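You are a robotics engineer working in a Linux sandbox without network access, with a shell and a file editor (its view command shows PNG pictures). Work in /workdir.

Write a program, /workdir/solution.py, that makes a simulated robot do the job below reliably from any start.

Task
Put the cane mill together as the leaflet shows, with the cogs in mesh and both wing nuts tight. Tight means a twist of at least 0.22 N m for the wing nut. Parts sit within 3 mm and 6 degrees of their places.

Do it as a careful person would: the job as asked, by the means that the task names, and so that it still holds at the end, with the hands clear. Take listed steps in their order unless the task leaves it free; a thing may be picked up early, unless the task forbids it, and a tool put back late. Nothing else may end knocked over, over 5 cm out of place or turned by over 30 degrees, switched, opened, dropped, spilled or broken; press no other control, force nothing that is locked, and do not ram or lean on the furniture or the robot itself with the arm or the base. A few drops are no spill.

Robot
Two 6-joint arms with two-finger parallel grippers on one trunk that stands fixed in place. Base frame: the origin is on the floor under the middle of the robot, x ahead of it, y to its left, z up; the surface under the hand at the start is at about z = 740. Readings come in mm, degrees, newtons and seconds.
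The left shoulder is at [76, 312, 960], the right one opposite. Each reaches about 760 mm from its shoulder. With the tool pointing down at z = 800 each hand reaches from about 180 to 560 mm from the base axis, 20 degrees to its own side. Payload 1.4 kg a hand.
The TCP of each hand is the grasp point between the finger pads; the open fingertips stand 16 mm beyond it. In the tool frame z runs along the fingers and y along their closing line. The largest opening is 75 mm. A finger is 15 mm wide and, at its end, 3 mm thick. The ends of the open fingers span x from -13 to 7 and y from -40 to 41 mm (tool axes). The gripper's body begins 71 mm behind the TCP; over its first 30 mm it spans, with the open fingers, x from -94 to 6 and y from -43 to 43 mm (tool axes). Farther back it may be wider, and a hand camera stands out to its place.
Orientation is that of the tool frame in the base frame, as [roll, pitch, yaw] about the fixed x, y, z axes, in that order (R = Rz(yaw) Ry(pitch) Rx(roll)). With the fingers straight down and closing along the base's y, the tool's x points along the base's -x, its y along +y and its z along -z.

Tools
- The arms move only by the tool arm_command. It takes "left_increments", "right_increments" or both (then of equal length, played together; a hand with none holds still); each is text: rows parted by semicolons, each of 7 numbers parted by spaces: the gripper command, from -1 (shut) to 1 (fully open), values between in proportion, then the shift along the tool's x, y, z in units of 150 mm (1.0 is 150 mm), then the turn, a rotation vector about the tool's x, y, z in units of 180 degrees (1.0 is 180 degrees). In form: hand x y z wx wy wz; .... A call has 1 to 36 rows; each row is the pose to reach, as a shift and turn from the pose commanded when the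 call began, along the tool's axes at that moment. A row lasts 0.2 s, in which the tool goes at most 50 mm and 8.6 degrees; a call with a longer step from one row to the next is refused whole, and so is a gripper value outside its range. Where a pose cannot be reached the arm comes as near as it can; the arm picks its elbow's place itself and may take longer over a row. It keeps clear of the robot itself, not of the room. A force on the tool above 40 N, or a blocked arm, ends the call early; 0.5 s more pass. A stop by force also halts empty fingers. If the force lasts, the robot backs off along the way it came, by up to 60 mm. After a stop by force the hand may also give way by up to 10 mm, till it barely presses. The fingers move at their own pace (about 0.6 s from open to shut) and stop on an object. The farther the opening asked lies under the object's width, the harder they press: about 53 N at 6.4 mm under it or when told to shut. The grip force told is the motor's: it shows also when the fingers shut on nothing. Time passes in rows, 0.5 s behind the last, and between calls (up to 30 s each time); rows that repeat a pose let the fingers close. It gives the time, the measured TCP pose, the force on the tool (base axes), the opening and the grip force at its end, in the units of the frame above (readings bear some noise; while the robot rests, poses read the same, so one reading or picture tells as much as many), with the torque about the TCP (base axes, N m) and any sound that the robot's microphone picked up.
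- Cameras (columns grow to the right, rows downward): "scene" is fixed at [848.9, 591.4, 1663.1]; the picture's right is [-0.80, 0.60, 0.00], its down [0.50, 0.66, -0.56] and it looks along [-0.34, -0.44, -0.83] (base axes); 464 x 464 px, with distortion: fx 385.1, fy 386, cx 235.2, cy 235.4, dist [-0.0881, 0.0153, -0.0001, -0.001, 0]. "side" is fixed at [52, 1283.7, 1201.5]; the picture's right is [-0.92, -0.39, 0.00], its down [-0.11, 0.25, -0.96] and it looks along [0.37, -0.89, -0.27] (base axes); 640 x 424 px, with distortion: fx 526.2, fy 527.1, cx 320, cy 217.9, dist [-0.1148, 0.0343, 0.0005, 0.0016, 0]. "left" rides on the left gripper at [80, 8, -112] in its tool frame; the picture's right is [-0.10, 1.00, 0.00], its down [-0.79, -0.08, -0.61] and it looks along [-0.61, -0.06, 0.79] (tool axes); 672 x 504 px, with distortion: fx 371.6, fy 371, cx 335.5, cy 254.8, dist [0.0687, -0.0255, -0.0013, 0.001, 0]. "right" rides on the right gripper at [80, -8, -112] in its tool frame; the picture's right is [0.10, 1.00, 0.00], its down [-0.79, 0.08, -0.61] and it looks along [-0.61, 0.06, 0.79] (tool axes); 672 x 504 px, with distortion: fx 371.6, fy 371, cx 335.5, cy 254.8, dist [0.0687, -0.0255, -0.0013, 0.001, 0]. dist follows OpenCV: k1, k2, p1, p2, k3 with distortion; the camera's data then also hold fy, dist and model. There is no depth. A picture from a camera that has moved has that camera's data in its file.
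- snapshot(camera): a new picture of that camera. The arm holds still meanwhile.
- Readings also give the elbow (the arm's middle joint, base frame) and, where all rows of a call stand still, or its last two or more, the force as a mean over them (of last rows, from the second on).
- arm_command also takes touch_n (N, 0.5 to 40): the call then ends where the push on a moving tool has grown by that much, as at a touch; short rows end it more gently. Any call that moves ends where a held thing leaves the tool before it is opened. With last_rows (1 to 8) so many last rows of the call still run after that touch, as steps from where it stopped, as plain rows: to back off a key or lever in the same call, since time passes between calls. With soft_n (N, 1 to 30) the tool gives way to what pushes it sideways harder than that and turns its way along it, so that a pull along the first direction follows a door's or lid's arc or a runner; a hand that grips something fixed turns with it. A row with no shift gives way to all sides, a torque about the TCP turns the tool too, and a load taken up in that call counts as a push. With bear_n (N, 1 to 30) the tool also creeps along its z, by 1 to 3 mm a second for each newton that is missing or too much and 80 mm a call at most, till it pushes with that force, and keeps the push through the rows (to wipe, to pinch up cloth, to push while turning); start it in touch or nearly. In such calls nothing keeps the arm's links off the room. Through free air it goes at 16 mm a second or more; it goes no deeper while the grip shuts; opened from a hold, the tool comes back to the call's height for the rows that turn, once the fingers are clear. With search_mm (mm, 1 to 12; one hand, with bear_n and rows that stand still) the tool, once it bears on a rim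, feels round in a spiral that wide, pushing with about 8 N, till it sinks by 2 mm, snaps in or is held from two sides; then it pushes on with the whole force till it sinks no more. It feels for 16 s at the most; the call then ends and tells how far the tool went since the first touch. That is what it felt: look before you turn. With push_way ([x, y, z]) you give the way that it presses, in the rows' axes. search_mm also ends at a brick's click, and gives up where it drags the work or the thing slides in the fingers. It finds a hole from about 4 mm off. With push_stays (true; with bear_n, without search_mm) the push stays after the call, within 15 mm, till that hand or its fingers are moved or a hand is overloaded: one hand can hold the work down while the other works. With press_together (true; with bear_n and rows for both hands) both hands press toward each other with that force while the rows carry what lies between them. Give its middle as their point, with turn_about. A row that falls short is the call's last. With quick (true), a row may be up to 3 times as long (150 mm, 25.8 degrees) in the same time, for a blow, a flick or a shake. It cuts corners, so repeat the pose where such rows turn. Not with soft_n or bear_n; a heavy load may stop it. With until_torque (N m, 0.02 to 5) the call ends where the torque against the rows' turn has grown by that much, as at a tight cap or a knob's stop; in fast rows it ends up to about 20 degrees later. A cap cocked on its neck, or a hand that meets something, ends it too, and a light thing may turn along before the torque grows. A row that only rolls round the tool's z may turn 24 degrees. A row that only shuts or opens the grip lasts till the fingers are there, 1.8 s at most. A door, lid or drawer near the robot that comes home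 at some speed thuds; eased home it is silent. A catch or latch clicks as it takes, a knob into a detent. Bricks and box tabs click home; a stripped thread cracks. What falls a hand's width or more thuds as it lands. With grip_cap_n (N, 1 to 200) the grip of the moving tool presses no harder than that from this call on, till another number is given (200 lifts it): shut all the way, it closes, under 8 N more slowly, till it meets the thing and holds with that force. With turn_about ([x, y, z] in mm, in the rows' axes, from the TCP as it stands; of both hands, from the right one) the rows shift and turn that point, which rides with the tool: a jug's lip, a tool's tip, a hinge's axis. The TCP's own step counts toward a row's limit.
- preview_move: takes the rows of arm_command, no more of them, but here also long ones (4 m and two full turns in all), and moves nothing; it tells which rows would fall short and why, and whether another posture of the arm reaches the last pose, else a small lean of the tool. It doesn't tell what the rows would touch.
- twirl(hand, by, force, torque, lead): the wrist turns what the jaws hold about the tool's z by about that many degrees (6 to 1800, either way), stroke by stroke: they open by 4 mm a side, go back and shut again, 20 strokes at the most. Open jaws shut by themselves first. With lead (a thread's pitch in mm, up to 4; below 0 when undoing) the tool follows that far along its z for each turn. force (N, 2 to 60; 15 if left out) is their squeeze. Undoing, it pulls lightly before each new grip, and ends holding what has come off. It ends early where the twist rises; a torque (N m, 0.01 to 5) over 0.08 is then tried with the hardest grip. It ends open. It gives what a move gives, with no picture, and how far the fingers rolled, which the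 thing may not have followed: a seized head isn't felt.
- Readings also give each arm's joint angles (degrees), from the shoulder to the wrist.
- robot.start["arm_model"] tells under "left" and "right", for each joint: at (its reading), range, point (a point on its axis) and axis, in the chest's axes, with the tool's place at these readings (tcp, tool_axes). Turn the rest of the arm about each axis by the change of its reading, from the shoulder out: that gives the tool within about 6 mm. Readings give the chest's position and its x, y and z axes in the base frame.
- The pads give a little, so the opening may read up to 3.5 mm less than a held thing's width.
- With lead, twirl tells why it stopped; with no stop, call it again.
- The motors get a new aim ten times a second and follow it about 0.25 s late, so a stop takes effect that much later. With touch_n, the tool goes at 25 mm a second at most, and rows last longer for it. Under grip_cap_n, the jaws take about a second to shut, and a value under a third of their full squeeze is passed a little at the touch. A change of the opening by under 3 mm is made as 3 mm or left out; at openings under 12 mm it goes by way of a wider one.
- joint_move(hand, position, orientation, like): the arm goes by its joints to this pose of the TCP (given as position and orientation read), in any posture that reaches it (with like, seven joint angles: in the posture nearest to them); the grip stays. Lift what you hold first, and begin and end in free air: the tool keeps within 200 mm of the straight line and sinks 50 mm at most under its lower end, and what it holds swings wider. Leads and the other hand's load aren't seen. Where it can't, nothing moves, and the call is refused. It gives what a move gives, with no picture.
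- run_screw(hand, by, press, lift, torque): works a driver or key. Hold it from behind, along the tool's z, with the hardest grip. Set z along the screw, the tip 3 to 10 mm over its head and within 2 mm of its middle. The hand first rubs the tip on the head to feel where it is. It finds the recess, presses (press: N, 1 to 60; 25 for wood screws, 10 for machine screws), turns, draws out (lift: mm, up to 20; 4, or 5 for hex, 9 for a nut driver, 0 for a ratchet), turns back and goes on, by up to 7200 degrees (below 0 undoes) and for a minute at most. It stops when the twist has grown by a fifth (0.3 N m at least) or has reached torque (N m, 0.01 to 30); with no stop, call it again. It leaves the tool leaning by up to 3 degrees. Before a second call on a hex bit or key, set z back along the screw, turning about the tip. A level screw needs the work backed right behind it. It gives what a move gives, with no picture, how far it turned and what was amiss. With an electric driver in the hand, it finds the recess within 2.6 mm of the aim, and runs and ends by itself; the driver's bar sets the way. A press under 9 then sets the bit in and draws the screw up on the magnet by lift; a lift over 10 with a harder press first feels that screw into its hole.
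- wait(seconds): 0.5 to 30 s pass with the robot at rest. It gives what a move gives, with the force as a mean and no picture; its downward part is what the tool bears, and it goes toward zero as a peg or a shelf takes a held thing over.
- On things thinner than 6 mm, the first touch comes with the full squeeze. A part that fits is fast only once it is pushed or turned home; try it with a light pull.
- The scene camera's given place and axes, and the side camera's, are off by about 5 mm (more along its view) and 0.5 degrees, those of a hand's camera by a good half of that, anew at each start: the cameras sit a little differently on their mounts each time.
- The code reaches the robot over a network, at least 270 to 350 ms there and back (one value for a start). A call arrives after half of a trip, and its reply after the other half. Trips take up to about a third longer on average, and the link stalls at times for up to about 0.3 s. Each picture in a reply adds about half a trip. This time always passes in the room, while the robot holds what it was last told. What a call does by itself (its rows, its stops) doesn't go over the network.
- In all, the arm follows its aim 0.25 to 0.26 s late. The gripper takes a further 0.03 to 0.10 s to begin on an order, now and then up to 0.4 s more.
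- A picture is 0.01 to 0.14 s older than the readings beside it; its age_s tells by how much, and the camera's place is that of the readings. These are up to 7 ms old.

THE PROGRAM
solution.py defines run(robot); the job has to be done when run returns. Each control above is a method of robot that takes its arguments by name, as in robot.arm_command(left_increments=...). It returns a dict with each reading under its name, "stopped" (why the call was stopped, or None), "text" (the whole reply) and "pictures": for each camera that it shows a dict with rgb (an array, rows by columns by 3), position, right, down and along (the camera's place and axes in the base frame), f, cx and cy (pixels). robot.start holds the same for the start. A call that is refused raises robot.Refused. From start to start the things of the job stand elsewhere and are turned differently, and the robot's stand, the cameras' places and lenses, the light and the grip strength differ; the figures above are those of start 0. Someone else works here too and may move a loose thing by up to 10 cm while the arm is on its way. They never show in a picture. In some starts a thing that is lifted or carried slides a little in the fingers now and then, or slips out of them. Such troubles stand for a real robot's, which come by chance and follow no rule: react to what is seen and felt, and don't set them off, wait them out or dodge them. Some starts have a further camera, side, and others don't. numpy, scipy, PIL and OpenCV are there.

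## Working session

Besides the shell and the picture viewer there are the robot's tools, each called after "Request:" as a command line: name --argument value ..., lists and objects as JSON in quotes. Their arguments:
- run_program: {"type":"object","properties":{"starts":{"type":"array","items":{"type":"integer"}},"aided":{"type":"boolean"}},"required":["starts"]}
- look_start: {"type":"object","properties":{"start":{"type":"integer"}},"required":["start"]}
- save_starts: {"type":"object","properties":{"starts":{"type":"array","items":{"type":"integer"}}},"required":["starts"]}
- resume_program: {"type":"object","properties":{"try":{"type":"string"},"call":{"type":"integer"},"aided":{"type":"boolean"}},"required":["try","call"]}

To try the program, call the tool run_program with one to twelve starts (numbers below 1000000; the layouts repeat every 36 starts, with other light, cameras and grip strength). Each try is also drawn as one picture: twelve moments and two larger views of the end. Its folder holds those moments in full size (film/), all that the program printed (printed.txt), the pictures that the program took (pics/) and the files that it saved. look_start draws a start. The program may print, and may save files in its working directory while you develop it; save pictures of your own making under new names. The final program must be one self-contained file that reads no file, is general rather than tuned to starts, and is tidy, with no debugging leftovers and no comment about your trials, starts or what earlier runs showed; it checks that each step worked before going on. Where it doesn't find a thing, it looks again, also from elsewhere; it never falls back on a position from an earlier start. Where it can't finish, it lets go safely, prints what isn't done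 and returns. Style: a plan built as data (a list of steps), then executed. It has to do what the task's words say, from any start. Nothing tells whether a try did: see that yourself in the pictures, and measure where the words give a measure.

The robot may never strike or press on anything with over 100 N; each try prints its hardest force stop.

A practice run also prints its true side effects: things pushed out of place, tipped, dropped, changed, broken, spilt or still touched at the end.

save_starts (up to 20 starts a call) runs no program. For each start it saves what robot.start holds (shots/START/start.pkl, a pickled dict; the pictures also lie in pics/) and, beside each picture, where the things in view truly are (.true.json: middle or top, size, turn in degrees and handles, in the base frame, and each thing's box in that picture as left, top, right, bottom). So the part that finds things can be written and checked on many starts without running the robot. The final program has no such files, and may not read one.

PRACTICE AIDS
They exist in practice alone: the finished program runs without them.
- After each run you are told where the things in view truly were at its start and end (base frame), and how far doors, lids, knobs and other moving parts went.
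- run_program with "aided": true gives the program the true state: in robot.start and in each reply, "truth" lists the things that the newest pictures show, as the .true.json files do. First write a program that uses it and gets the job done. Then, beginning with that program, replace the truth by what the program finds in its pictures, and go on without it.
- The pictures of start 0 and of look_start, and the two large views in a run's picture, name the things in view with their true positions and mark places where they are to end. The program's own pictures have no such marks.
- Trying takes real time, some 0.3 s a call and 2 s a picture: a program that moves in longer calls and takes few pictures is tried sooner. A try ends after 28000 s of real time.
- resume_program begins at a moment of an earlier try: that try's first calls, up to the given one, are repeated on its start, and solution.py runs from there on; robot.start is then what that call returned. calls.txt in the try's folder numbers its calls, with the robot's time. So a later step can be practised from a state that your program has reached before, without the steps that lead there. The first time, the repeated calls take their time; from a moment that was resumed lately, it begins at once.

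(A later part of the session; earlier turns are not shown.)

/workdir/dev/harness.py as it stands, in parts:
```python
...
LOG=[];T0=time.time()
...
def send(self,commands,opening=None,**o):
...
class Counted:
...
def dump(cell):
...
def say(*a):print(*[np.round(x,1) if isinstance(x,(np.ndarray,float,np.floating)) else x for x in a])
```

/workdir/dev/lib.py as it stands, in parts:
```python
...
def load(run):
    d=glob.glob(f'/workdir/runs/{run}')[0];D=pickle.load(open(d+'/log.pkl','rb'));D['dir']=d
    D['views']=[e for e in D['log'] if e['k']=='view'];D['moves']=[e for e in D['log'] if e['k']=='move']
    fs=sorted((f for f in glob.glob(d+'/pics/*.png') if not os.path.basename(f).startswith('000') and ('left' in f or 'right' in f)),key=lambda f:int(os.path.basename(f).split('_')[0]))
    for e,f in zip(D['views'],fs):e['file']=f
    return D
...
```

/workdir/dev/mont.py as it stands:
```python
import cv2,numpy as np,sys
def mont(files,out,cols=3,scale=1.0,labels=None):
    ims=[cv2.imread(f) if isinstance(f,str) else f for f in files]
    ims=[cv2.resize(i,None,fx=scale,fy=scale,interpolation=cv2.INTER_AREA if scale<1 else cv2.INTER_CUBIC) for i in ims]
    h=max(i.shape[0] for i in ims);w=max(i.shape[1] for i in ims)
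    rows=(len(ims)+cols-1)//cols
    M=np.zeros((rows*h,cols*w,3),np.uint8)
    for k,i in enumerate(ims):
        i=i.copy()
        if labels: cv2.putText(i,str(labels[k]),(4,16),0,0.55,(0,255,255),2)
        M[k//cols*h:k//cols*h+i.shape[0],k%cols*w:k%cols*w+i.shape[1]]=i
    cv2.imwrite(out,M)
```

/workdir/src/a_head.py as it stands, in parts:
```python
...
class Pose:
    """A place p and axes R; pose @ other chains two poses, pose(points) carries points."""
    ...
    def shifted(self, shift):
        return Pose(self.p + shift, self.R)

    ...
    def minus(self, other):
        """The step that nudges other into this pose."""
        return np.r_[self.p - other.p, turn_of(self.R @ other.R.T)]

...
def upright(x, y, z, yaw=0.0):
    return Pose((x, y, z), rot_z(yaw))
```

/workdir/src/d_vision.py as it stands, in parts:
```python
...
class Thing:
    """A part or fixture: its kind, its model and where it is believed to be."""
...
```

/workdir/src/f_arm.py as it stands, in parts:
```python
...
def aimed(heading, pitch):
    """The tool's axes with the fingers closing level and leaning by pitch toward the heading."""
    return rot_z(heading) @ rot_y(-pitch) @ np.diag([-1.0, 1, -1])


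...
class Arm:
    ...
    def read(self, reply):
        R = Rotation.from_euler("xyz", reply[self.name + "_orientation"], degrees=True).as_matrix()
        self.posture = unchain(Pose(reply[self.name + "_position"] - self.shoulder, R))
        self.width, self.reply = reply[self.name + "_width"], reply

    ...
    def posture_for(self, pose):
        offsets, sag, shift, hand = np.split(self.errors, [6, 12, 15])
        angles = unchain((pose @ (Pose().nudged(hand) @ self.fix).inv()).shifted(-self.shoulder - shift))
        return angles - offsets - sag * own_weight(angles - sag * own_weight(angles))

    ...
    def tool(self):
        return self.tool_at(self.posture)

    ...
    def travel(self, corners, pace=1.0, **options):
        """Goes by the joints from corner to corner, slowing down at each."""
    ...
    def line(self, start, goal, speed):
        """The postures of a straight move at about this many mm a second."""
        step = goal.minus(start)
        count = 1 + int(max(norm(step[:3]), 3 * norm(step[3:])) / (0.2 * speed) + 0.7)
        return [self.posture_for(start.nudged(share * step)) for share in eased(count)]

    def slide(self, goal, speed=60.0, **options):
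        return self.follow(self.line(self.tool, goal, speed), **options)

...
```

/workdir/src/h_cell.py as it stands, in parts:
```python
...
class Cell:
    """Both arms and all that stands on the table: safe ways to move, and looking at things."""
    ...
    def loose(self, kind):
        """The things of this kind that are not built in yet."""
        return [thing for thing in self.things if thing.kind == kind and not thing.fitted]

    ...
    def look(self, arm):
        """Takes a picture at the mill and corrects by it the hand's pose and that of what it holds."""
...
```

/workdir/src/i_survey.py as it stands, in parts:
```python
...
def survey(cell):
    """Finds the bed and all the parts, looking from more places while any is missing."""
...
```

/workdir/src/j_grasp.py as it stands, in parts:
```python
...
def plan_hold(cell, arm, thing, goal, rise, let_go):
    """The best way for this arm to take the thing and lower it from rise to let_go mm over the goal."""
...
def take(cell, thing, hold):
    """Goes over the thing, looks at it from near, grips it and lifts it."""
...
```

```bash
cd /workdir/dev; python - <<'E'
from lib import *
D=load('011_start4');M=[m for m in D['moves'] if m['arm']=='left' and m['held']]
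f=lambda a:' '.join('%5.2f'%x for x in a)
for a,m in list(zip(M,M[1:]))[1:26]:
    print('%-6s%3d'%(m['caller'][-2][:6],m['rows']),'dS',f(m['sent']-a['sent']),'| dq',f(m['q']-m['q0']),'| lead',f(m['sent']-m['q']))
print(M[5]['q'],M[5]['text'])
E
```

```text
slide   5 dS -0.67  1.44  5.57 -4.75  0.07 -1.37 | dq -0.69  1.95  3.05 -4.21  0.03 -0.39 | lead -0.34  1.09  0.58 -0.54  0.39 -0.62
slide   3 dS  0.00  1.37 -5.30  2.96  0.15 -0.12 | dq -0.01  1.17 -3.67  1.70  0.05  0.01 | lead -0.33  1.29 -1.05  0.72  0.49 -0.75
settle  3 dS  0.00  0.20  2.65  0.22  0.10 -0.13 | dq -0.07  0.37  0.45  0.78  0.06 -0.49 | lead -0.25  1.13  1.15  0.17  0.53 -0.39
settle  3 dS  0.36 -2.68  0.40 -1.33  0.04  1.15 | dq  0.14 -0.06  0.41  0.04  0.10  0.22 | lead -0.03 -1.50  1.14 -1.20  0.47  0.53
settle  3 dS -0.39 -0.11  0.00 -0.60 -1.21  0.13 | dq -0.09 -0.03  0.04 -0.70 -0.21  0.12 | lead -0.33 -1.58  1.11 -1.10 -0.53  0.54
settle  3 dS  0.00 -0.08 -2.12  1.27  1.18  0.00 | dq -0.22 -0.23 -0.61  0.03  0.14 -0.00 | lead -0.11 -1.43 -0.41  0.14  0.51  0.55
slide  11 dS  0.29  3.21  3.05 -2.52 -0.00  0.00 | dq  0.12  0.44  0.82 -0.85  0.03  0.01 | lead  0.06  1.34  1.83 -1.52  0.48  0.54
slide   3 dS  0.00 -2.99 -2.59  2.24  0.00  0.00 | dq  0.02 -0.42 -0.43  0.75 -0.00  0.02 | lead  0.05 -1.23 -0.33 -0.03  0.48  0.52
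slide   3 dS  0.00  2.65 -0.21  0.50 -1.05 -0.98 | dq  0.08  0.23 -0.20  0.28 -0.09 -0.03 | lead -0.03  1.18 -0.34  0.19 -0.48 -0.44
settle  3 dS -0.37  0.06  1.67  0.05  1.05 -0.08 | dq -0.16  0.25  0.05  0.29  0.12 -0.07 | lead -0.25  1.00  1.28 -0.06  0.44 -0.45
settle  3 dS  0.32 -2.64  0.00 -1.32 -1.02  0.00 | dq  0.26 -1.01  1.85 -1.43 -0.12  0.07 | lead -0.19 -0.63 -0.56  0.06 -0.45 -0.52
settle  3 dS -0.32  2.62 -1.61  1.60  0.95 -0.01 | dq -0.17 -0.03  0.40  0.13  0.11 -0.07 | lead -0.34  2.02 -2.57  1.53  0.38 -0.46
settle  3 dS  0.00  0.85 -1.96  1.06 -0.92  0.00 | dq -0.10  1.20 -2.54  1.66 -0.18 -0.00 | lead -0.25  1.68 -1.99  0.92 -0.36 -0.45
slide   7 dS  0.17  0.17  3.77 -3.03  0.87  0.00 | dq -0.00  0.10  0.27 -0.38  0.20 -0.00 | lead -0.08  1.75  1.51 -1.72  0.31 -0.45
slide   3 dS  0.00 -2.51 -3.90  3.28  0.00  0.00 | dq -0.03 -0.28 -1.13  0.91 -0.04 -0.02 | lead -0.05 -0.49 -1.26  0.64  0.35 -0.44
slide   3 dS  0.22 -0.53  3.71 -2.22  0.00  1.16 | dq  0.10  0.09  0.98 -0.26 -0.02  0.08 | lead  0.07 -1.11  1.47 -1.31  0.37  0.64
settle  3 dS  0.20 -0.58  0.63 -1.17  0.00  0.11 | dq  0.14 -0.60  1.21 -1.11  0.08  0.05 | lead  0.13 -1.10  0.89 -1.37  0.29  0.70
settle  3 dS  0.06  0.00 -2.95 -0.06 -0.71  0.07 | dq  0.06 -0.08 -0.59 -0.83 -0.15  0.18 | lead  0.14 -1.02 -1.47 -0.60 -0.27  0.59
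settle  3 dS  0.00  2.68  2.63  2.20  0.78 -1.15 | dq -0.08  0.28  0.50  0.92  0.08 -0.11 | lead  0.21  1.38  0.65  0.68  0.42 -0.45
settle  3 dS  0.00 -2.70 -2.46 -1.46  0.00  0.00 | dq  0.11 -0.42 -1.47 -0.23  0.07  0.05 | lead  0.11 -0.90 -0.34 -0.55  0.35 -0.50
slide  14 dS  0.00  3.08  3.24 -1.26 -0.69  0.01 | dq -0.06  0.41  1.70 -0.60 -0.12 -0.09 | lead  0.17  1.76  1.19 -1.20 -0.22 -0.40
slide   3 dS  0.00 -2.91 -1.93  2.55  0.00  0.00 | dq  0.06 -0.25 -0.09  0.34  0.02  0.05 | lead  0.12 -0.90 -0.65  1.00 -0.24 -0.45
slide   3 dS -0.47  2.83 -0.97  0.44  0.00 -0.06 | dq -0.27  0.78 -1.15  0.97  0.02 -0.08 | lead -0.08  1.15 -0.46  0.47 -0.25 -0.43
settle  3 dS  0.45 -2.38 -0.12 -1.29  0.00  0.00 | dq  0.21 -0.04 -0.37  0.12 -0.15 -0.08 | lead  0.16 -1.19 -0.22 -0.94 -0.11 -0.35
settle  3 dS  0.00 -0.23  1.38 -0.35  0.68  1.04 | dq  0.07  0.10 -0.16 -0.35  0.22  0.17 | lead  0.09 -1.51  1.32 -0.94  0.35  0.52
[-30.33  60.06  53.95  49.28  -0.49  -3.95] 
```

```bash
cd /workdir; cat > solution.py <<'E'
exec(open('/workdir/dev/lib.py').read());exec(open('/workdir/dev/harness.py').read())
def run(robot):
    cell=Cell(Counted(robot));arm=cell.arms['left'];R=[]
    def rec(tag):R.append((tag,arm.sent.copy(),arm.posture.copy(),arm.reply['t']))
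    def to(tag,*c):arm.send(list(c));rec(tag)
    try:
        q=arm.posture_for(Pose((520,140,1000),aimed(-20,35)));arm.travel([q]);rec('start')
        for k in range(3):arm.read(robot.wait(seconds=1+k));rec('wait')
        q=arm.sent.copy();u=vec(.4,1,1,-.8,.7,.7)
        for x in list(np.arange(.3,3.1,.3))+list(np.arange(2.7,-3.1,-.3))+list(np.arange(-2.7,.1,.3)):to('stair',q+x*u)
        for j in (1,2,3):
            e=np.eye(6)[j]
            for x in (3,-3,3):
                to(f'jump{j}',q+x*e);to('rest',q+x*e)
            to('back',q)
        for n in (2,6,18):
            for x in (3,-3,3):
                to(f'ramp{n}',*np.linspace(arm.sent,q+x*u,n+1)[1:]);to('rest',arm.sent)
        for rep in range(2):
          for hold in (1,2):
            for x in (3,-3):
                to('pre',q+x*u,q+x*u)
                to(f'dither{hold}',*[q+u*a*(-1)**k for k,a in enumerate(np.linspace(2,0,12)) for _ in range(hold)])
    finally: pickle.dump(R,open('id.pkl','wb'))
E
```

```text
(no output)
```

Request:
run_program --starts '[4,24]'

```text
start 4: the program ran to its end; ended at 168 s after 99 calls; force stops 0; side effects: none; picture: runs/012_start4/film.png
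truly, at the start (base frame, mm): brass bush middle [409.0, 351.0, 749.0], turned -99.0 degrees; brass bush middle [527.0, 360.0, 749.0], turned -101.0 degrees; brass bush middle [621.0, 356.0, 749.0], turned -74.0 degrees; brass bush middle [402.0, 412.0, 749.0], turned -64.0 degrees; brass bush middle [457.0, 397.0, 749.0], turned -107.0 degrees; brass bush middle [560.0, 429.0, 749.0], turned -62.0 degrees; long drive roller middle [549.0, 258.0, 819.0], turned -75.0 degrees; side roller middle [464.0, 235.0, 803.0], turned -75.0 degrees; side roller middle [634.0, 280.0, 803.0], turned -75.0 degrees; mill post middle [474.0, 482.0, 781.0], turned -95.0 degrees; mill post middle [570.0, 497.0, 781.0], turned -116.0 degrees; green top beam middle [531.0, -147.0, 749.0], turned 3.0 degrees; cane guide middle [702.0, -256.0, 771.0], turned -67.0 degrees; juice strainer middle [578.0, -287.0, 752.0], turned -64.0 degrees; red crank middle [550.0, -217.0, 761.0], turned 1.0 degrees; crank grip middle [428.0, -364.0, 763.0], turned -104.0 degrees
truly, at the end (base frame, mm): brass bush middle [409.0, 351.0, 749.0], turned -99.0 degrees; brass bush middle [527.0, 360.0, 749.0], turned -101.0 degrees; brass bush middle [621.0, 356.0, 749.0], turned -74.0 degrees; brass bush middle [402.0, 412.0, 749.0], turned -64.0 degrees; brass bush middle [457.0, 397.0, 749.0], turned -107.0 degrees; brass bush middle [560.0, 429.0, 749.0], turned -62.0 degrees; long drive roller middle [549.0, 258.0, 819.0], turned -75.0 degrees; side roller middle [464.0, 235.0, 803.0], turned -75.0 degrees; side roller middle [634.0, 280.0, 803.0], turned -75.0 degrees; mill post middle [474.0, 482.0, 781.0], turned -95.0 degrees; mill post middle [570.0, 497.0, 781.0], turned -116.0 degrees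; green top beam middle [531.0, -147.0, 749.0], turned 3.0 degrees; cane guide middle [702.0, -256.0, 771.0], turned -67.0 degrees; juice strainer middle [578.0, -287.0, 752.0], turned -64.0 degrees; red crank middle [550.0, -217.0, 761.0], turned 1.0 degrees; crank grip middle [428.0, -364.0, 763.0], turned -104.0 degrees

start 24: the program ran to its end; ended at 158 s after 99 calls; force stops 0; side effects: none; picture: runs/012_start24/film.png
truly, at the start (base frame, mm): brass bush middle [472.0, 368.0, 749.0], turned -87.0 degrees; brass bush middle [675.0, 249.0, 749.0], turned -77.0 degrees; brass bush middle [619.0, 367.0, 749.0], turned -117.0 degrees; brass bush middle [374.0, 432.0, 749.0], turned -84.0 degrees; brass bush middle [498.0, 429.0, 749.0], turned -86.0 degrees; brass bush middle [534.0, 366.0, 749.0], turned -69.0 degrees; long drive roller middle [490.0, 268.0, 819.0], turned -78.0 degrees; side roller middle [404.0, 251.0, 803.0], turned -78.0 degrees; side roller middle [576.0, 286.0, 803.0], turned -78.0 degrees; mill post middle [485.0, 480.0, 781.0], turned -92.0 degrees; mill post middle [607.0, 488.0, 781.0], turned -115.0 degrees; green top beam middle [540.0, -159.0, 749.0], turned 10.0 degrees; cane guide middle [616.0, -351.0, 771.0], turned -83.0 degrees; juice strainer middle [521.0, -348.0, 752.0], turned -96.0 degrees; red crank middle [584.0, -258.0, 761.0], turned 13.0 degrees; crank grip middle [620.0, -419.0, 763.0], turned -97.0 degrees
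truly, at the end (base frame, mm): brass bush middle [472.0, 368.0, 749.0], turned -87.0 degrees; brass bush middle [675.0, 249.0, 749.0], turned -77.0 degrees; brass bush middle [619.0, 367.0, 749.0], turned -117.0 degrees; brass bush middle [374.0, 432.0, 749.0], turned -84.0 degrees; brass bush middle [498.0, 429.0, 749.0], turned -86.0 degrees; brass bush middle [534.0, 366.0, 749.0], turned -69.0 degrees; long drive roller middle [490.0, 268.0, 819.0], turned -78.0 degrees; side roller middle [404.0, 251.0, 803.0], turned -78.0 degrees; side roller middle [576.0, 286.0, 803.0], turned -78.0 degrees; mill post middle [485.0, 480.0, 781.0], turned -92.0 degrees; mill post middle [607.0, 488.0, 781.0], turned -115.0 degrees; green top beam middle [540.0, -159.0, 749.0], turned 10.0 degrees; cane guide middle [616.0, -351.0, 771.0], turned -83.0 degrees; juice strainer middle [521.0, -348.0, 752.0], turned -96.0 degrees; red crank middle [584.0, -258.0, 761.0], turned 13.0 degrees; crank grip middle [620.0, -419.0, 763.0], turned -97.0 degrees
```

```bash
cd /workdir/dev; python - <<'E'
from lib import *
f=lambda a:' '.join('%5.2f'%x for x in a)
im=np.full((600,1800,3),255,np.uint8)
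for r,s in enumerate((4,24)):
    R=pickle.load(open(f'../runs/012_start{s}/id.pkl','rb'));q=R[0][1]
    S=np.array([(x[1]-q,x[2]-q) for x in R if x[0]=='stair'])
    for j in range(6):
        P=np.c_[150+300*j+S[:,0,j]*45*(2 if j==0 else 1),150+300*r-S[:,1,j]*45*(2 if j==0 else 1)].astype(np.int32);cv2.polylines(im,[P],False,(0,0,200),1,cv2.LINE_AA)
        for p in P:cv2.circle(im,tuple(map(int,p)),2,(0,0,0),-1)
        cv2.line(im,(300*j+15,300*r+285),(300*j+285,300*r+15),(200,200,200))
    if r==0:
        for x in R:
            if x[0] not in('stair','pre'):print('%-8s'%x[0],f(x[1]-x[2]))
cv2.imwrite('m1.png',im)
E
```

```text
start    -0.20  0.97 -1.03 -0.55  0.62 -0.60
wait     -0.17  0.93 -0.94 -0.59  0.63 -0.58
wait     -0.18  0.97 -1.04 -0.45  0.53 -0.59
wait     -0.13  0.88 -0.85 -0.54  0.56 -0.54
jump1     0.26  0.42  0.41 -0.33  0.58  0.74
rest      0.25  0.43  0.37 -0.30  0.58  0.73
jump1     0.21 -1.28  0.47 -0.19  0.50  0.67
rest      0.21 -1.32  0.59 -0.27  0.50  0.66
jump1     0.25  0.71 -0.01  0.00  0.58  0.73
rest      0.24  0.68 -0.06  0.18  0.57  0.73
back      0.20 -2.21  0.13 -0.02  0.45  0.69
jump2     0.31 -1.45  0.74  0.01  0.54  0.71
rest      0.33 -1.41  0.68  0.03  0.55  0.73
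jump2     0.26 -1.21 -0.51 -0.18  0.52  0.71
rest      0.23 -1.19 -0.47 -0.14  0.51  0.69
jump2     0.38 -0.92  0.37  0.16  0.53  0.69
rest      0.43 -0.94  0.34  0.10  0.55  0.73
back      0.46 -1.01 -0.77 -0.02  0.59  0.74
jump3     0.35 -0.97 -0.80  1.27  0.56  0.74
rest      0.31 -0.86 -0.97  0.93  0.54  0.72
jump3     0.18 -0.91 -0.80 -1.49  0.46  0.66
rest      0.17 -0.94 -0.72 -0.34  0.47  0.65
jump3     0.15 -0.95 -0.77  1.72  0.42  0.66
rest      0.16 -0.96 -0.66  0.92  0.51  0.67
back      0.23 -0.96 -0.65 -0.89  0.51  0.64
ramp2     0.49  1.01  0.24 -0.50  0.98  0.81
rest      0.49  1.03  0.12 -0.11  0.72  0.73
ramp2    -0.51 -1.12 -0.42  1.14 -1.17 -1.08
rest     -0.47 -0.95 -0.14  0.39 -0.79 -0.73
ramp2     0.39 -0.36  2.03 -1.83  0.89  0.62
rest      0.39 -0.38  2.06 -1.64  0.59  0.63
ramp6     0.36 -0.34  1.95 -1.58  0.57  0.61
rest      0.35 -0.33  1.91 -1.55  0.57  0.60
ramp6    -0.20 -1.21 -1.13  1.05 -0.60 -0.60
rest     -0.14 -1.23 -1.08  0.80 -0.28 -0.31
ramp6     0.15  1.48  0.10 -0.64  0.55  0.78
rest      0.16  1.42 -0.01 -0.07  0.44  0.63
ramp18    0.14  1.39 -0.05 -0.11  0.43  0.61
rest      0.13  1.43 -0.15 -0.05  0.42  0.60
ramp18   -0.18 -1.59 -1.16  0.74 -0.47 -0.65
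rest     -0.13 -1.52 -1.23  0.74 -0.34 -0.60
ramp18    0.35  1.57 -0.35 -0.28  0.70  0.70
rest      0.35  1.51 -0.30 -0.08  0.64  0.61
dither1  -0.08 -0.43 -0.75  0.57 -0.20 -0.35
dither1  -0.22 -0.26 -0.37  0.02 -0.04 -0.14
dither2   0.09  0.14 -0.06  0.02 -0.08 -0.05
dither2   0.11 -0.15 -0.11 -0.05 -0.08 -0.20
dither1   0.17  0.06  0.62 -0.39 -0.03  0.01
dither1   0.10 -0.36 -0.26 -0.29  0.17  0.28
dither2   0.03 -0.57 -0.72  0.28  0.05 -0.02
dither2   0.10  0.10 -0.18  0.06  0.13 -0.04
```

View /workdir/dev/m1.png

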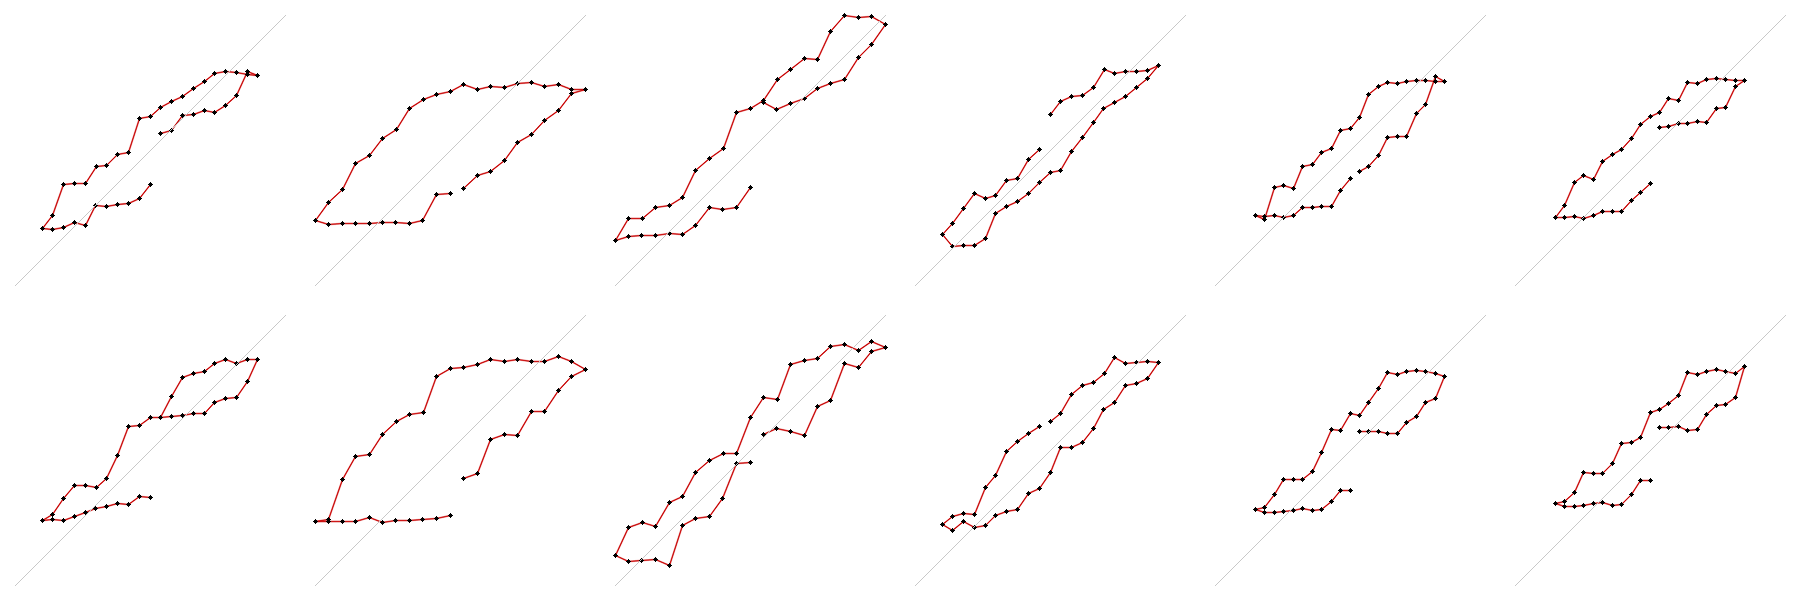

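```bash
cd /workdir; cat >> dev/harness.py <<'E'
def _pk(v):return ('P',v.p,v.R) if isinstance(v,Pose) else v
def _up(v):return Pose(v[1],v[2]) if isinstance(v,tuple) and v and isinstance(v[0],str) and v[0]=='P' else v
def save(cell,name,**more):
    T=cell.things;A={n:{k:_pk(v) for k,v in a.__dict__.items() if k not in('robot','reply','held')}|{'held':T.index(a.held) if a.held else None} for n,a in cell.arms.items()}
    pickle.dump(dict(call=cell.robot.n,things=[{k:_pk(v) for k,v in t.__dict__.items() if k!='model' and not isinstance(v,Thing)} for t in T],arms=A,more={k:_pk(v) for k,v in more.items()}),open(f'cp_{name}.pkl','wb'))
def restore(robot,path):
    S=pickle.load(open(glob.glob(path)[0],'rb'));robot=Counted(robot);robot.n=S['call'];c=Cell.__new__(Cell);c.robot=robot;c.dice=np.random.default_rng(1);c.things=[];c.arms={}
    for d in S['things']:
        t=Thing(d['kind'],None);t.__dict__.update({k:_up(v) for k,v in d.items()});c.things.append(t)
    c.bed=c.things[0]
    for n,d in S['arms'].items():
        a=c.arms[n]=Arm.__new__(Arm);a.__dict__.update({k:_up(v) for k,v in d.items()});a.robot=robot;a.held=None if d['held'] is None else c.things[d['held']];a.read(robot.start)
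    return c,{k:_up(v) for k,v in S['more'].items()}
E
cat > solution.py <<'E'
exec(open('/workdir/dev/lib.py').read());exec(open('/workdir/dev/harness.py').read())
def run(robot):
    cell=Cell(Counted(robot))
    try:
        survey(cell);arm=cell.arms['left'];eye=cell.arms['right'];B=cell.bed.pose;save(cell,'survey')
        t=min(cell.loose('bush'),key=lambda t:t.pose.p[0]);goal=B@upright(0,0,-12)
        h=plan_hold(cell,arm,t,goal,12,4);take(cell,t,h)
        aim=lambda z,d=(0,0):h.goal.shifted(B.R@vec(*d,z))@arm.grasp.inv()
        at=lambda:B.R.T@((arm.tool@arm.grasp).p-goal.p)
        cell.go(arm,aim(40),rest=2);cell.look(arm)
        arm.slide(aim(20),rest=2);cell.look(arm);save(cell,'over',goal=h.goal);say('call',cell.robot.n)
        for n,d in ((3,(0,0)),(3,(2,0)),(3,(0,-2)),(8,(-2,0)),(8,(0,2))):
            arm.slide(aim(20,d),20);arm.slide(aim(12,d),10,learn=False);a=at();t0=arm.reply['t']
            arm.send([arm.sent]*2,bear_n=n,search_mm=5,push_way=list(-arm.tool.R[2]));say(n,a,at(),arm.reply['t']-t0,'lead',arm.sent-arm.posture,LOG[-1]['text'])
            arm.send([arm.sent]*2);say('   then',at())
            arm.slide(arm.tool.shifted(UP*(22-at()[2])),20,learn=False);g=arm.grasp;cell.look(arm);say('   up',at(),arm.grasp.minus(g))
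    finally: dump(cell)
E
```

```text
(no output)
```

Request:
run_program --starts '[4,24]'

```text
start 4: the program ran to its end; ended at 264 s after 82 calls; force stops 0; side effects: yd mill bush4 is still touched; picture: runs/013_start4/film.png
truly, at the start (base frame, mm): brass bush middle [409.0, 351.0, 749.0], turned -99.0 degrees; brass bush middle [527.0, 360.0, 749.0], turned -101.0 degrees; brass bush middle [621.0, 356.0, 749.0], turned -74.0 degrees; brass bush middle [402.0, 412.0, 749.0], turned -64.0 degrees; brass bush middle [457.0, 397.0, 749.0], turned -107.0 degrees; brass bush middle [560.0, 429.0, 749.0], turned -62.0 degrees; long drive roller middle [549.0, 258.0, 819.0], turned -75.0 degrees; side roller middle [464.0, 235.0, 803.0], turned -75.0 degrees; side roller middle [634.0, 280.0, 803.0], turned -75.0 degrees; mill post middle [474.0, 482.0, 781.0], turned -95.0 degrees; mill post middle [570.0, 497.0, 781.0], turned -116.0 degrees; green top beam middle [531.0, -147.0, 749.0], turned 3.0 degrees; cane guide middle [702.0, -256.0, 771.0], turned -67.0 degrees; juice strainer middle [578.0, -287.0, 752.0], turned -64.0 degrees; red crank middle [550.0, -217.0, 761.0], turned 1.0 degrees; crank grip middle [428.0, -364.0, 763.0], turned -104.0 degrees
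truly, at the end (base frame, mm): brass bush middle [409.0, 351.0, 749.0], turned -99.0 degrees; brass bush middle [527.0, 360.0, 749.0], turned -101.0 degrees; brass bush middle [621.0, 356.0, 749.0], turned -74.0 degrees; brass bush middle [464.0, 63.0, 788.0], turned -111.0 degrees; brass bush middle [457.0, 397.0, 749.0], turned -107.0 degrees; brass bush middle [560.0, 429.0, 749.0], turned -62.0 degrees; long drive roller middle [549.0, 258.0, 819.0], turned -75.0 degrees; side roller middle [464.0, 235.0, 803.0], turned -75.0 degrees; side roller middle [634.0, 280.0, 803.0], turned -75.0 degrees; mill post middle [474.0, 482.0, 781.0], turned -95.0 degrees; mill post middle [570.0, 497.0, 781.0], turned -116.0 degrees; green top beam middle [531.0, -147.0, 749.0], turned 3.0 degrees; cane guide middle [702.0, -256.0, 771.0], turned -67.0 degrees; juice strainer middle [578.0, -287.0, 752.0], turned -64.0 degrees; red crank middle [550.0, -217.0, 761.0], turned 1.0 degrees; crank grip middle [428.0, -364.0, 763.0], turned -104.0 degrees
call 52
3 [-3.7 -2.4 13.1] [-2.7  0.3  5.6] 18.2 lead [ 0.3  3.  -9.8  9.6  0.7  0.5] 
   then [-2.6  0.3  5.5]
   up [0.2 0.4 6.9] [-0.   0.1 -0.   0.  -0.  -0.1]
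3 [1.3 0.5 3.6] [ 5.1 -1.6  5.4] 17.1 lead [ 1.   3.3 -8.8  9.   1.6  1. ] 
   then [ 5.1 -1.7  5.5]
   up [  4.2 -15.8  16.5] [ 0.  -0.1 -0.   0.  -0.1 -0.1]
3 [  2.9 -14.6   9.3] [ -2.  -23.5   8.8] 13.0 lead [  2.7   8.9 -20.   12.5   1.4   2.7] 
   then [ -1.9 -23.4   8.8]
   up [ -2.9 -33.   21.3] [ 0.2 -0.  -0.3  0.  -0.5 -0.1]
8 [ -5.2 -12.7   8.9] [ -1.6 -13.8   7.7] 18.3 lead [  3.8  16.8 -37.8  28.6   2.9   2.8] 
   then [ -1.6 -14.    7.7]
   up [-15.1 -37.   11.4] [-0.  -0.2  0.8 -0.   1.4  0. ]
8 [-14.9 -35.9   8.7] [-14.8 -34.4   8. ] 17.2 lead [  4.   26.  -56.2  35.2   3.    3.3] 
   then [-14.7 -34.4   8. ]
   up [-21.  -53.8  15. ] [-0.5 -0.1  0.8 -0.   1.6  0.1]
real 456 cpu 27 MB 323

start 24: the program crashed; ended at 113 s after 47 calls; force stops 0; side effects: none; picture: runs/013_start24/film.png
truly, at the start (base frame, mm): brass bush middle [472.0, 368.0, 749.0], turned -87.0 degrees; brass bush middle [675.0, 249.0, 749.0], turned -77.0 degrees; brass bush middle [619.0, 367.0, 749.0], turned -117.0 degrees; brass bush middle [374.0, 432.0, 749.0], turned -84.0 degrees; brass bush middle [498.0, 429.0, 749.0], turned -86.0 degrees; brass bush middle [534.0, 366.0, 749.0], turned -69.0 degrees; long drive roller middle [490.0, 268.0, 819.0], turned -78.0 degrees; side roller middle [404.0, 251.0, 803.0], turned -78.0 degrees; side roller middle [576.0, 286.0, 803.0], turned -78.0 degrees; mill post middle [485.0, 480.0, 781.0], turned -92.0 degrees; mill post middle [607.0, 488.0, 781.0], turned -115.0 degrees; green top beam middle [540.0, -159.0, 749.0], turned 10.0 degrees; cane guide middle [616.0, -351.0, 771.0], turned -83.0 degrees; juice strainer middle [521.0, -348.0, 752.0], turned -96.0 degrees; red crank middle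 [584.0, -258.0, 761.0], turned 13.0 degrees; crank grip middle [620.0, -419.0, 763.0], turned -97.0 degrees
truly, at the end (base frame, mm): brass bush middle [472.0, 368.0, 749.0], turned -87.0 degrees; brass bush middle [675.0, 249.0, 749.0], turned -77.0 degrees; brass bush middle [619.0, 367.0, 749.0], turned -117.0 degrees; brass bush middle [337.0, 323.0, 749.0], turned -123.0 degrees; brass bush middle [498.0, 429.0, 749.0], turned -86.0 degrees; brass bush middle [534.0, 366.0, 749.0], turned -69.0 degrees; long drive roller middle [490.0, 268.0, 819.0], turned -78.0 degrees; side roller middle [404.0, 251.0, 803.0], turned -78.0 degrees; side roller middle [576.0, 286.0, 803.0], turned -78.0 degrees; mill post middle [485.0, 480.0, 781.0], turned -92.0 degrees; mill post middle [607.0, 488.0, 781.0], turned -115.0 degrees; green top beam middle [540.0, -159.0, 749.0], turned 10.0 degrees; cane guide middle [616.0, -351.0, 771.0], turned -83.0 degrees; juice strainer middle [521.0, -348.0, 752.0], turned -96.0 degrees; red crank middle [584.0, -258.0, 761.0], turned 13.0 degrees; crank grip middle [620.0, -419.0, 763.0], turned -97.0 degrees
!! heard thud
stopped stopped in row 9 (left hand): the held thing left the tool; the commanded pose is now the measured one
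real 166 cpu 27 MB 334
Traceback (most recent call last):
  File "solution.py", line 10, in run
    cell.go(arm,aim(40),rest=2);cell.look(arm)
    ~~~~~~~^^^^^^^^^^^^^^^^^^^^
  File "/workdir/src/h_cell.py", line 85, in go
    raise Trouble(f"the {arm.name} arm was stopped: {stopped}")
<run_path>.Trouble: the left arm was stopped: stopped in row 9 (left hand): the held thing left the tool; the commanded pose is now the measured one
```

```bash
cd /workdir; sed -n '50,56p' runs/013_start4/calls.txt | cut -c1-200; cat > solution.py <<'E'
exec(open('/workdir/dev/lib.py').read());exec(open('/workdir/dev/harness.py').read())
def run(robot):
    cell,M=restore(robot,'/workdir/runs/013_start4/cp_over.pkl')
    try:
        arm=cell.arms['left'];B=cell.bed.pose;goal=M['goal']
        aim=lambda z,d=(0,0):goal.shifted(B.R@vec(*d,z))@arm.grasp.inv()
        at=lambda:np.r_[B.R.T@((arm.tool@arm.grasp).p-goal.p),B.R.T@(arm.tool@arm.grasp).minus(goal)[3:]]
        for k,(n,d) in enumerate(((3,(0,0)),(3,(2,0)),(6,(0,-2)),(6,(-2,0)))):
            arm.slide(aim(20,d),20);arm.slide(aim(12,d),10,learn=False);a=at();t0=arm.reply['t']
            arm.send([arm.sent]*2,bear_n=n,search_mm=5,push_way=list(-arm.tool.R[2]));say(n,a,at(),arm.reply['t']-t0)
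            print([l for l in arm.reply['text'].split('\n') if not l.startswith(('left_','right_','chest','t:'))],arm.reply['left_wrist_force'])
            arm.sent,arm.ways=arm.posture.copy(),np.zeros(6)
            arm.slide(aim(22),20,learn=False);say('   up',at(),'lead',arm.sent-arm.posture)
    finally: dump(cell)
E
```

```text
50 125.8 s snapshot
51 128.2 s arm_command
52 128.6 s snapshot
53 130.3 s arm_command
54 132.2 s arm_command
55 150.4 s arm_command
56 151.7 s arm_command
```

Request:
resume_program --try "013_start4" --call 52

```text
start 4: the program ran to its end; ended at 228 s after 16 calls; force stops 0; side effects: yd mill bush4 is still touched; picture: runs/014_start4/film.png
truly, at the start (base frame, mm): brass bush middle [409.0, 351.0, 749.0], turned -99.0 degrees; brass bush middle [527.0, 360.0, 749.0], turned -101.0 degrees; brass bush middle [621.0, 356.0, 749.0], turned -74.0 degrees; brass bush middle [402.0, 412.0, 749.0], turned -64.0 degrees; brass bush middle [457.0, 397.0, 749.0], turned -107.0 degrees; brass bush middle [560.0, 429.0, 749.0], turned -62.0 degrees; long drive roller middle [549.0, 258.0, 819.0], turned -75.0 degrees; side roller middle [464.0, 235.0, 803.0], turned -75.0 degrees; side roller middle [634.0, 280.0, 803.0], turned -75.0 degrees; mill post middle [474.0, 482.0, 781.0], turned -95.0 degrees; mill post middle [570.0, 497.0, 781.0], turned -116.0 degrees; green top beam middle [531.0, -147.0, 749.0], turned 3.0 degrees; cane guide middle [702.0, -256.0, 771.0], turned -67.0 degrees; juice strainer middle [578.0, -287.0, 752.0], turned -64.0 degrees; red crank middle [550.0, -217.0, 761.0], turned 1.0 degrees; crank grip middle [428.0, -364.0, 763.0], turned -104.0 degrees
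truly, at the end (base frame, mm): brass bush middle [409.0, 351.0, 749.0], turned -99.0 degrees; brass bush middle [527.0, 360.0, 749.0], turned -101.0 degrees; brass bush middle [621.0, 356.0, 749.0], turned -74.0 degrees; brass bush middle [522.0, 52.0, 784.0], turned -112.0 degrees; brass bush middle [457.0, 397.0, 749.0], turned -107.0 degrees; brass bush middle [560.0, 429.0, 749.0], turned -62.0 degrees; long drive roller middle [549.0, 258.0, 819.0], turned -75.0 degrees; side roller middle [464.0, 235.0, 803.0], turned -75.0 degrees; side roller middle [634.0, 280.0, 803.0], turned -75.0 degrees; mill post middle [474.0, 482.0, 781.0], turned -95.0 degrees; mill post middle [570.0, 497.0, 781.0], turned -116.0 degrees; green top beam middle [531.0, -147.0, 749.0], turned 3.0 degrees; cane guide middle [702.0, -256.0, 771.0], turned -67.0 degrees; juice strainer middle [578.0, -287.0, 752.0], turned -64.0 degrees; red crank middle [550.0, -217.0, 761.0], turned 1.0 degrees; crank grip middle [428.0, -364.0, 763.0], turned -104.0 degrees
3 [-1.5 -3.  12.9 -0.5  0.3 -0.1] [2.4 1.  6.1 0.1 1.4 0.3] 19.2
["left joints allow a turn about the tool's z of: [120.0, -110.0]", 'the left tool went since the first touch: [0.3, -0.3, 0.3]'] [2.4, -0.1, 7.3]
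   up [ 2.  -0.3  8.2  1.2  0.6  0.3] lead [ 0.7 -2.  -1.6  4.4  1.6  1. ]
3 [ 2.1 -0.5  7.   0.8  0.8  0.3] [ 2.8 -0.7  7.2  3.  -0.1  0.4] 18.1
["left joints allow a turn about the tool's z of: [120.0, -110.0]", 'the left tool went since the first touch: [-0.5, 0.2, 0.2]'] [4.7, -0.1, 4.3]
   up [ 11.9 -15.7  23.5  -3.9  -2.7  -1.1] lead [ 0.9  0.7 -1.7  0.2 -2.8  1. ]
6 [ 3.7 -9.3 13.2 -1.3 -0.9 -0.3] [12.  -6.7 11.4  5.8 -1.1  0. ] 18.5
["left joints allow a turn about the tool's z of: [130.0, -110.0]", 'the left tool went since the first touch: [2.4, -3.4, -0.1]'] [4.1, 1.6, 8.0]
   up [  5.7 -15.8  11.7  -2.3  -0.   -0.6] lead [ 1.7  0.9 -4.9  1.9 -1.7  1.7]
6 [  0.9 -10.8   9.8  -0.9   0.2  -0.5] [  0.1 -15.8  10.3  -0.5   1.3  -0.3] 17.1
["left joints allow a turn about the tool's z of: [120.0, -110.0]", 'the left tool went since the first touch: [-4.4, 0.8, 0.2]'] [-4.0, 1.0, 5.2]
   up [-14.7   4.2  11.1  -1.2   1.8  -0.6] lead [-0.1 -1.4 -0.5 -0.1 -0.3 -0.4]
real 327 cpu 1 MB 101
```

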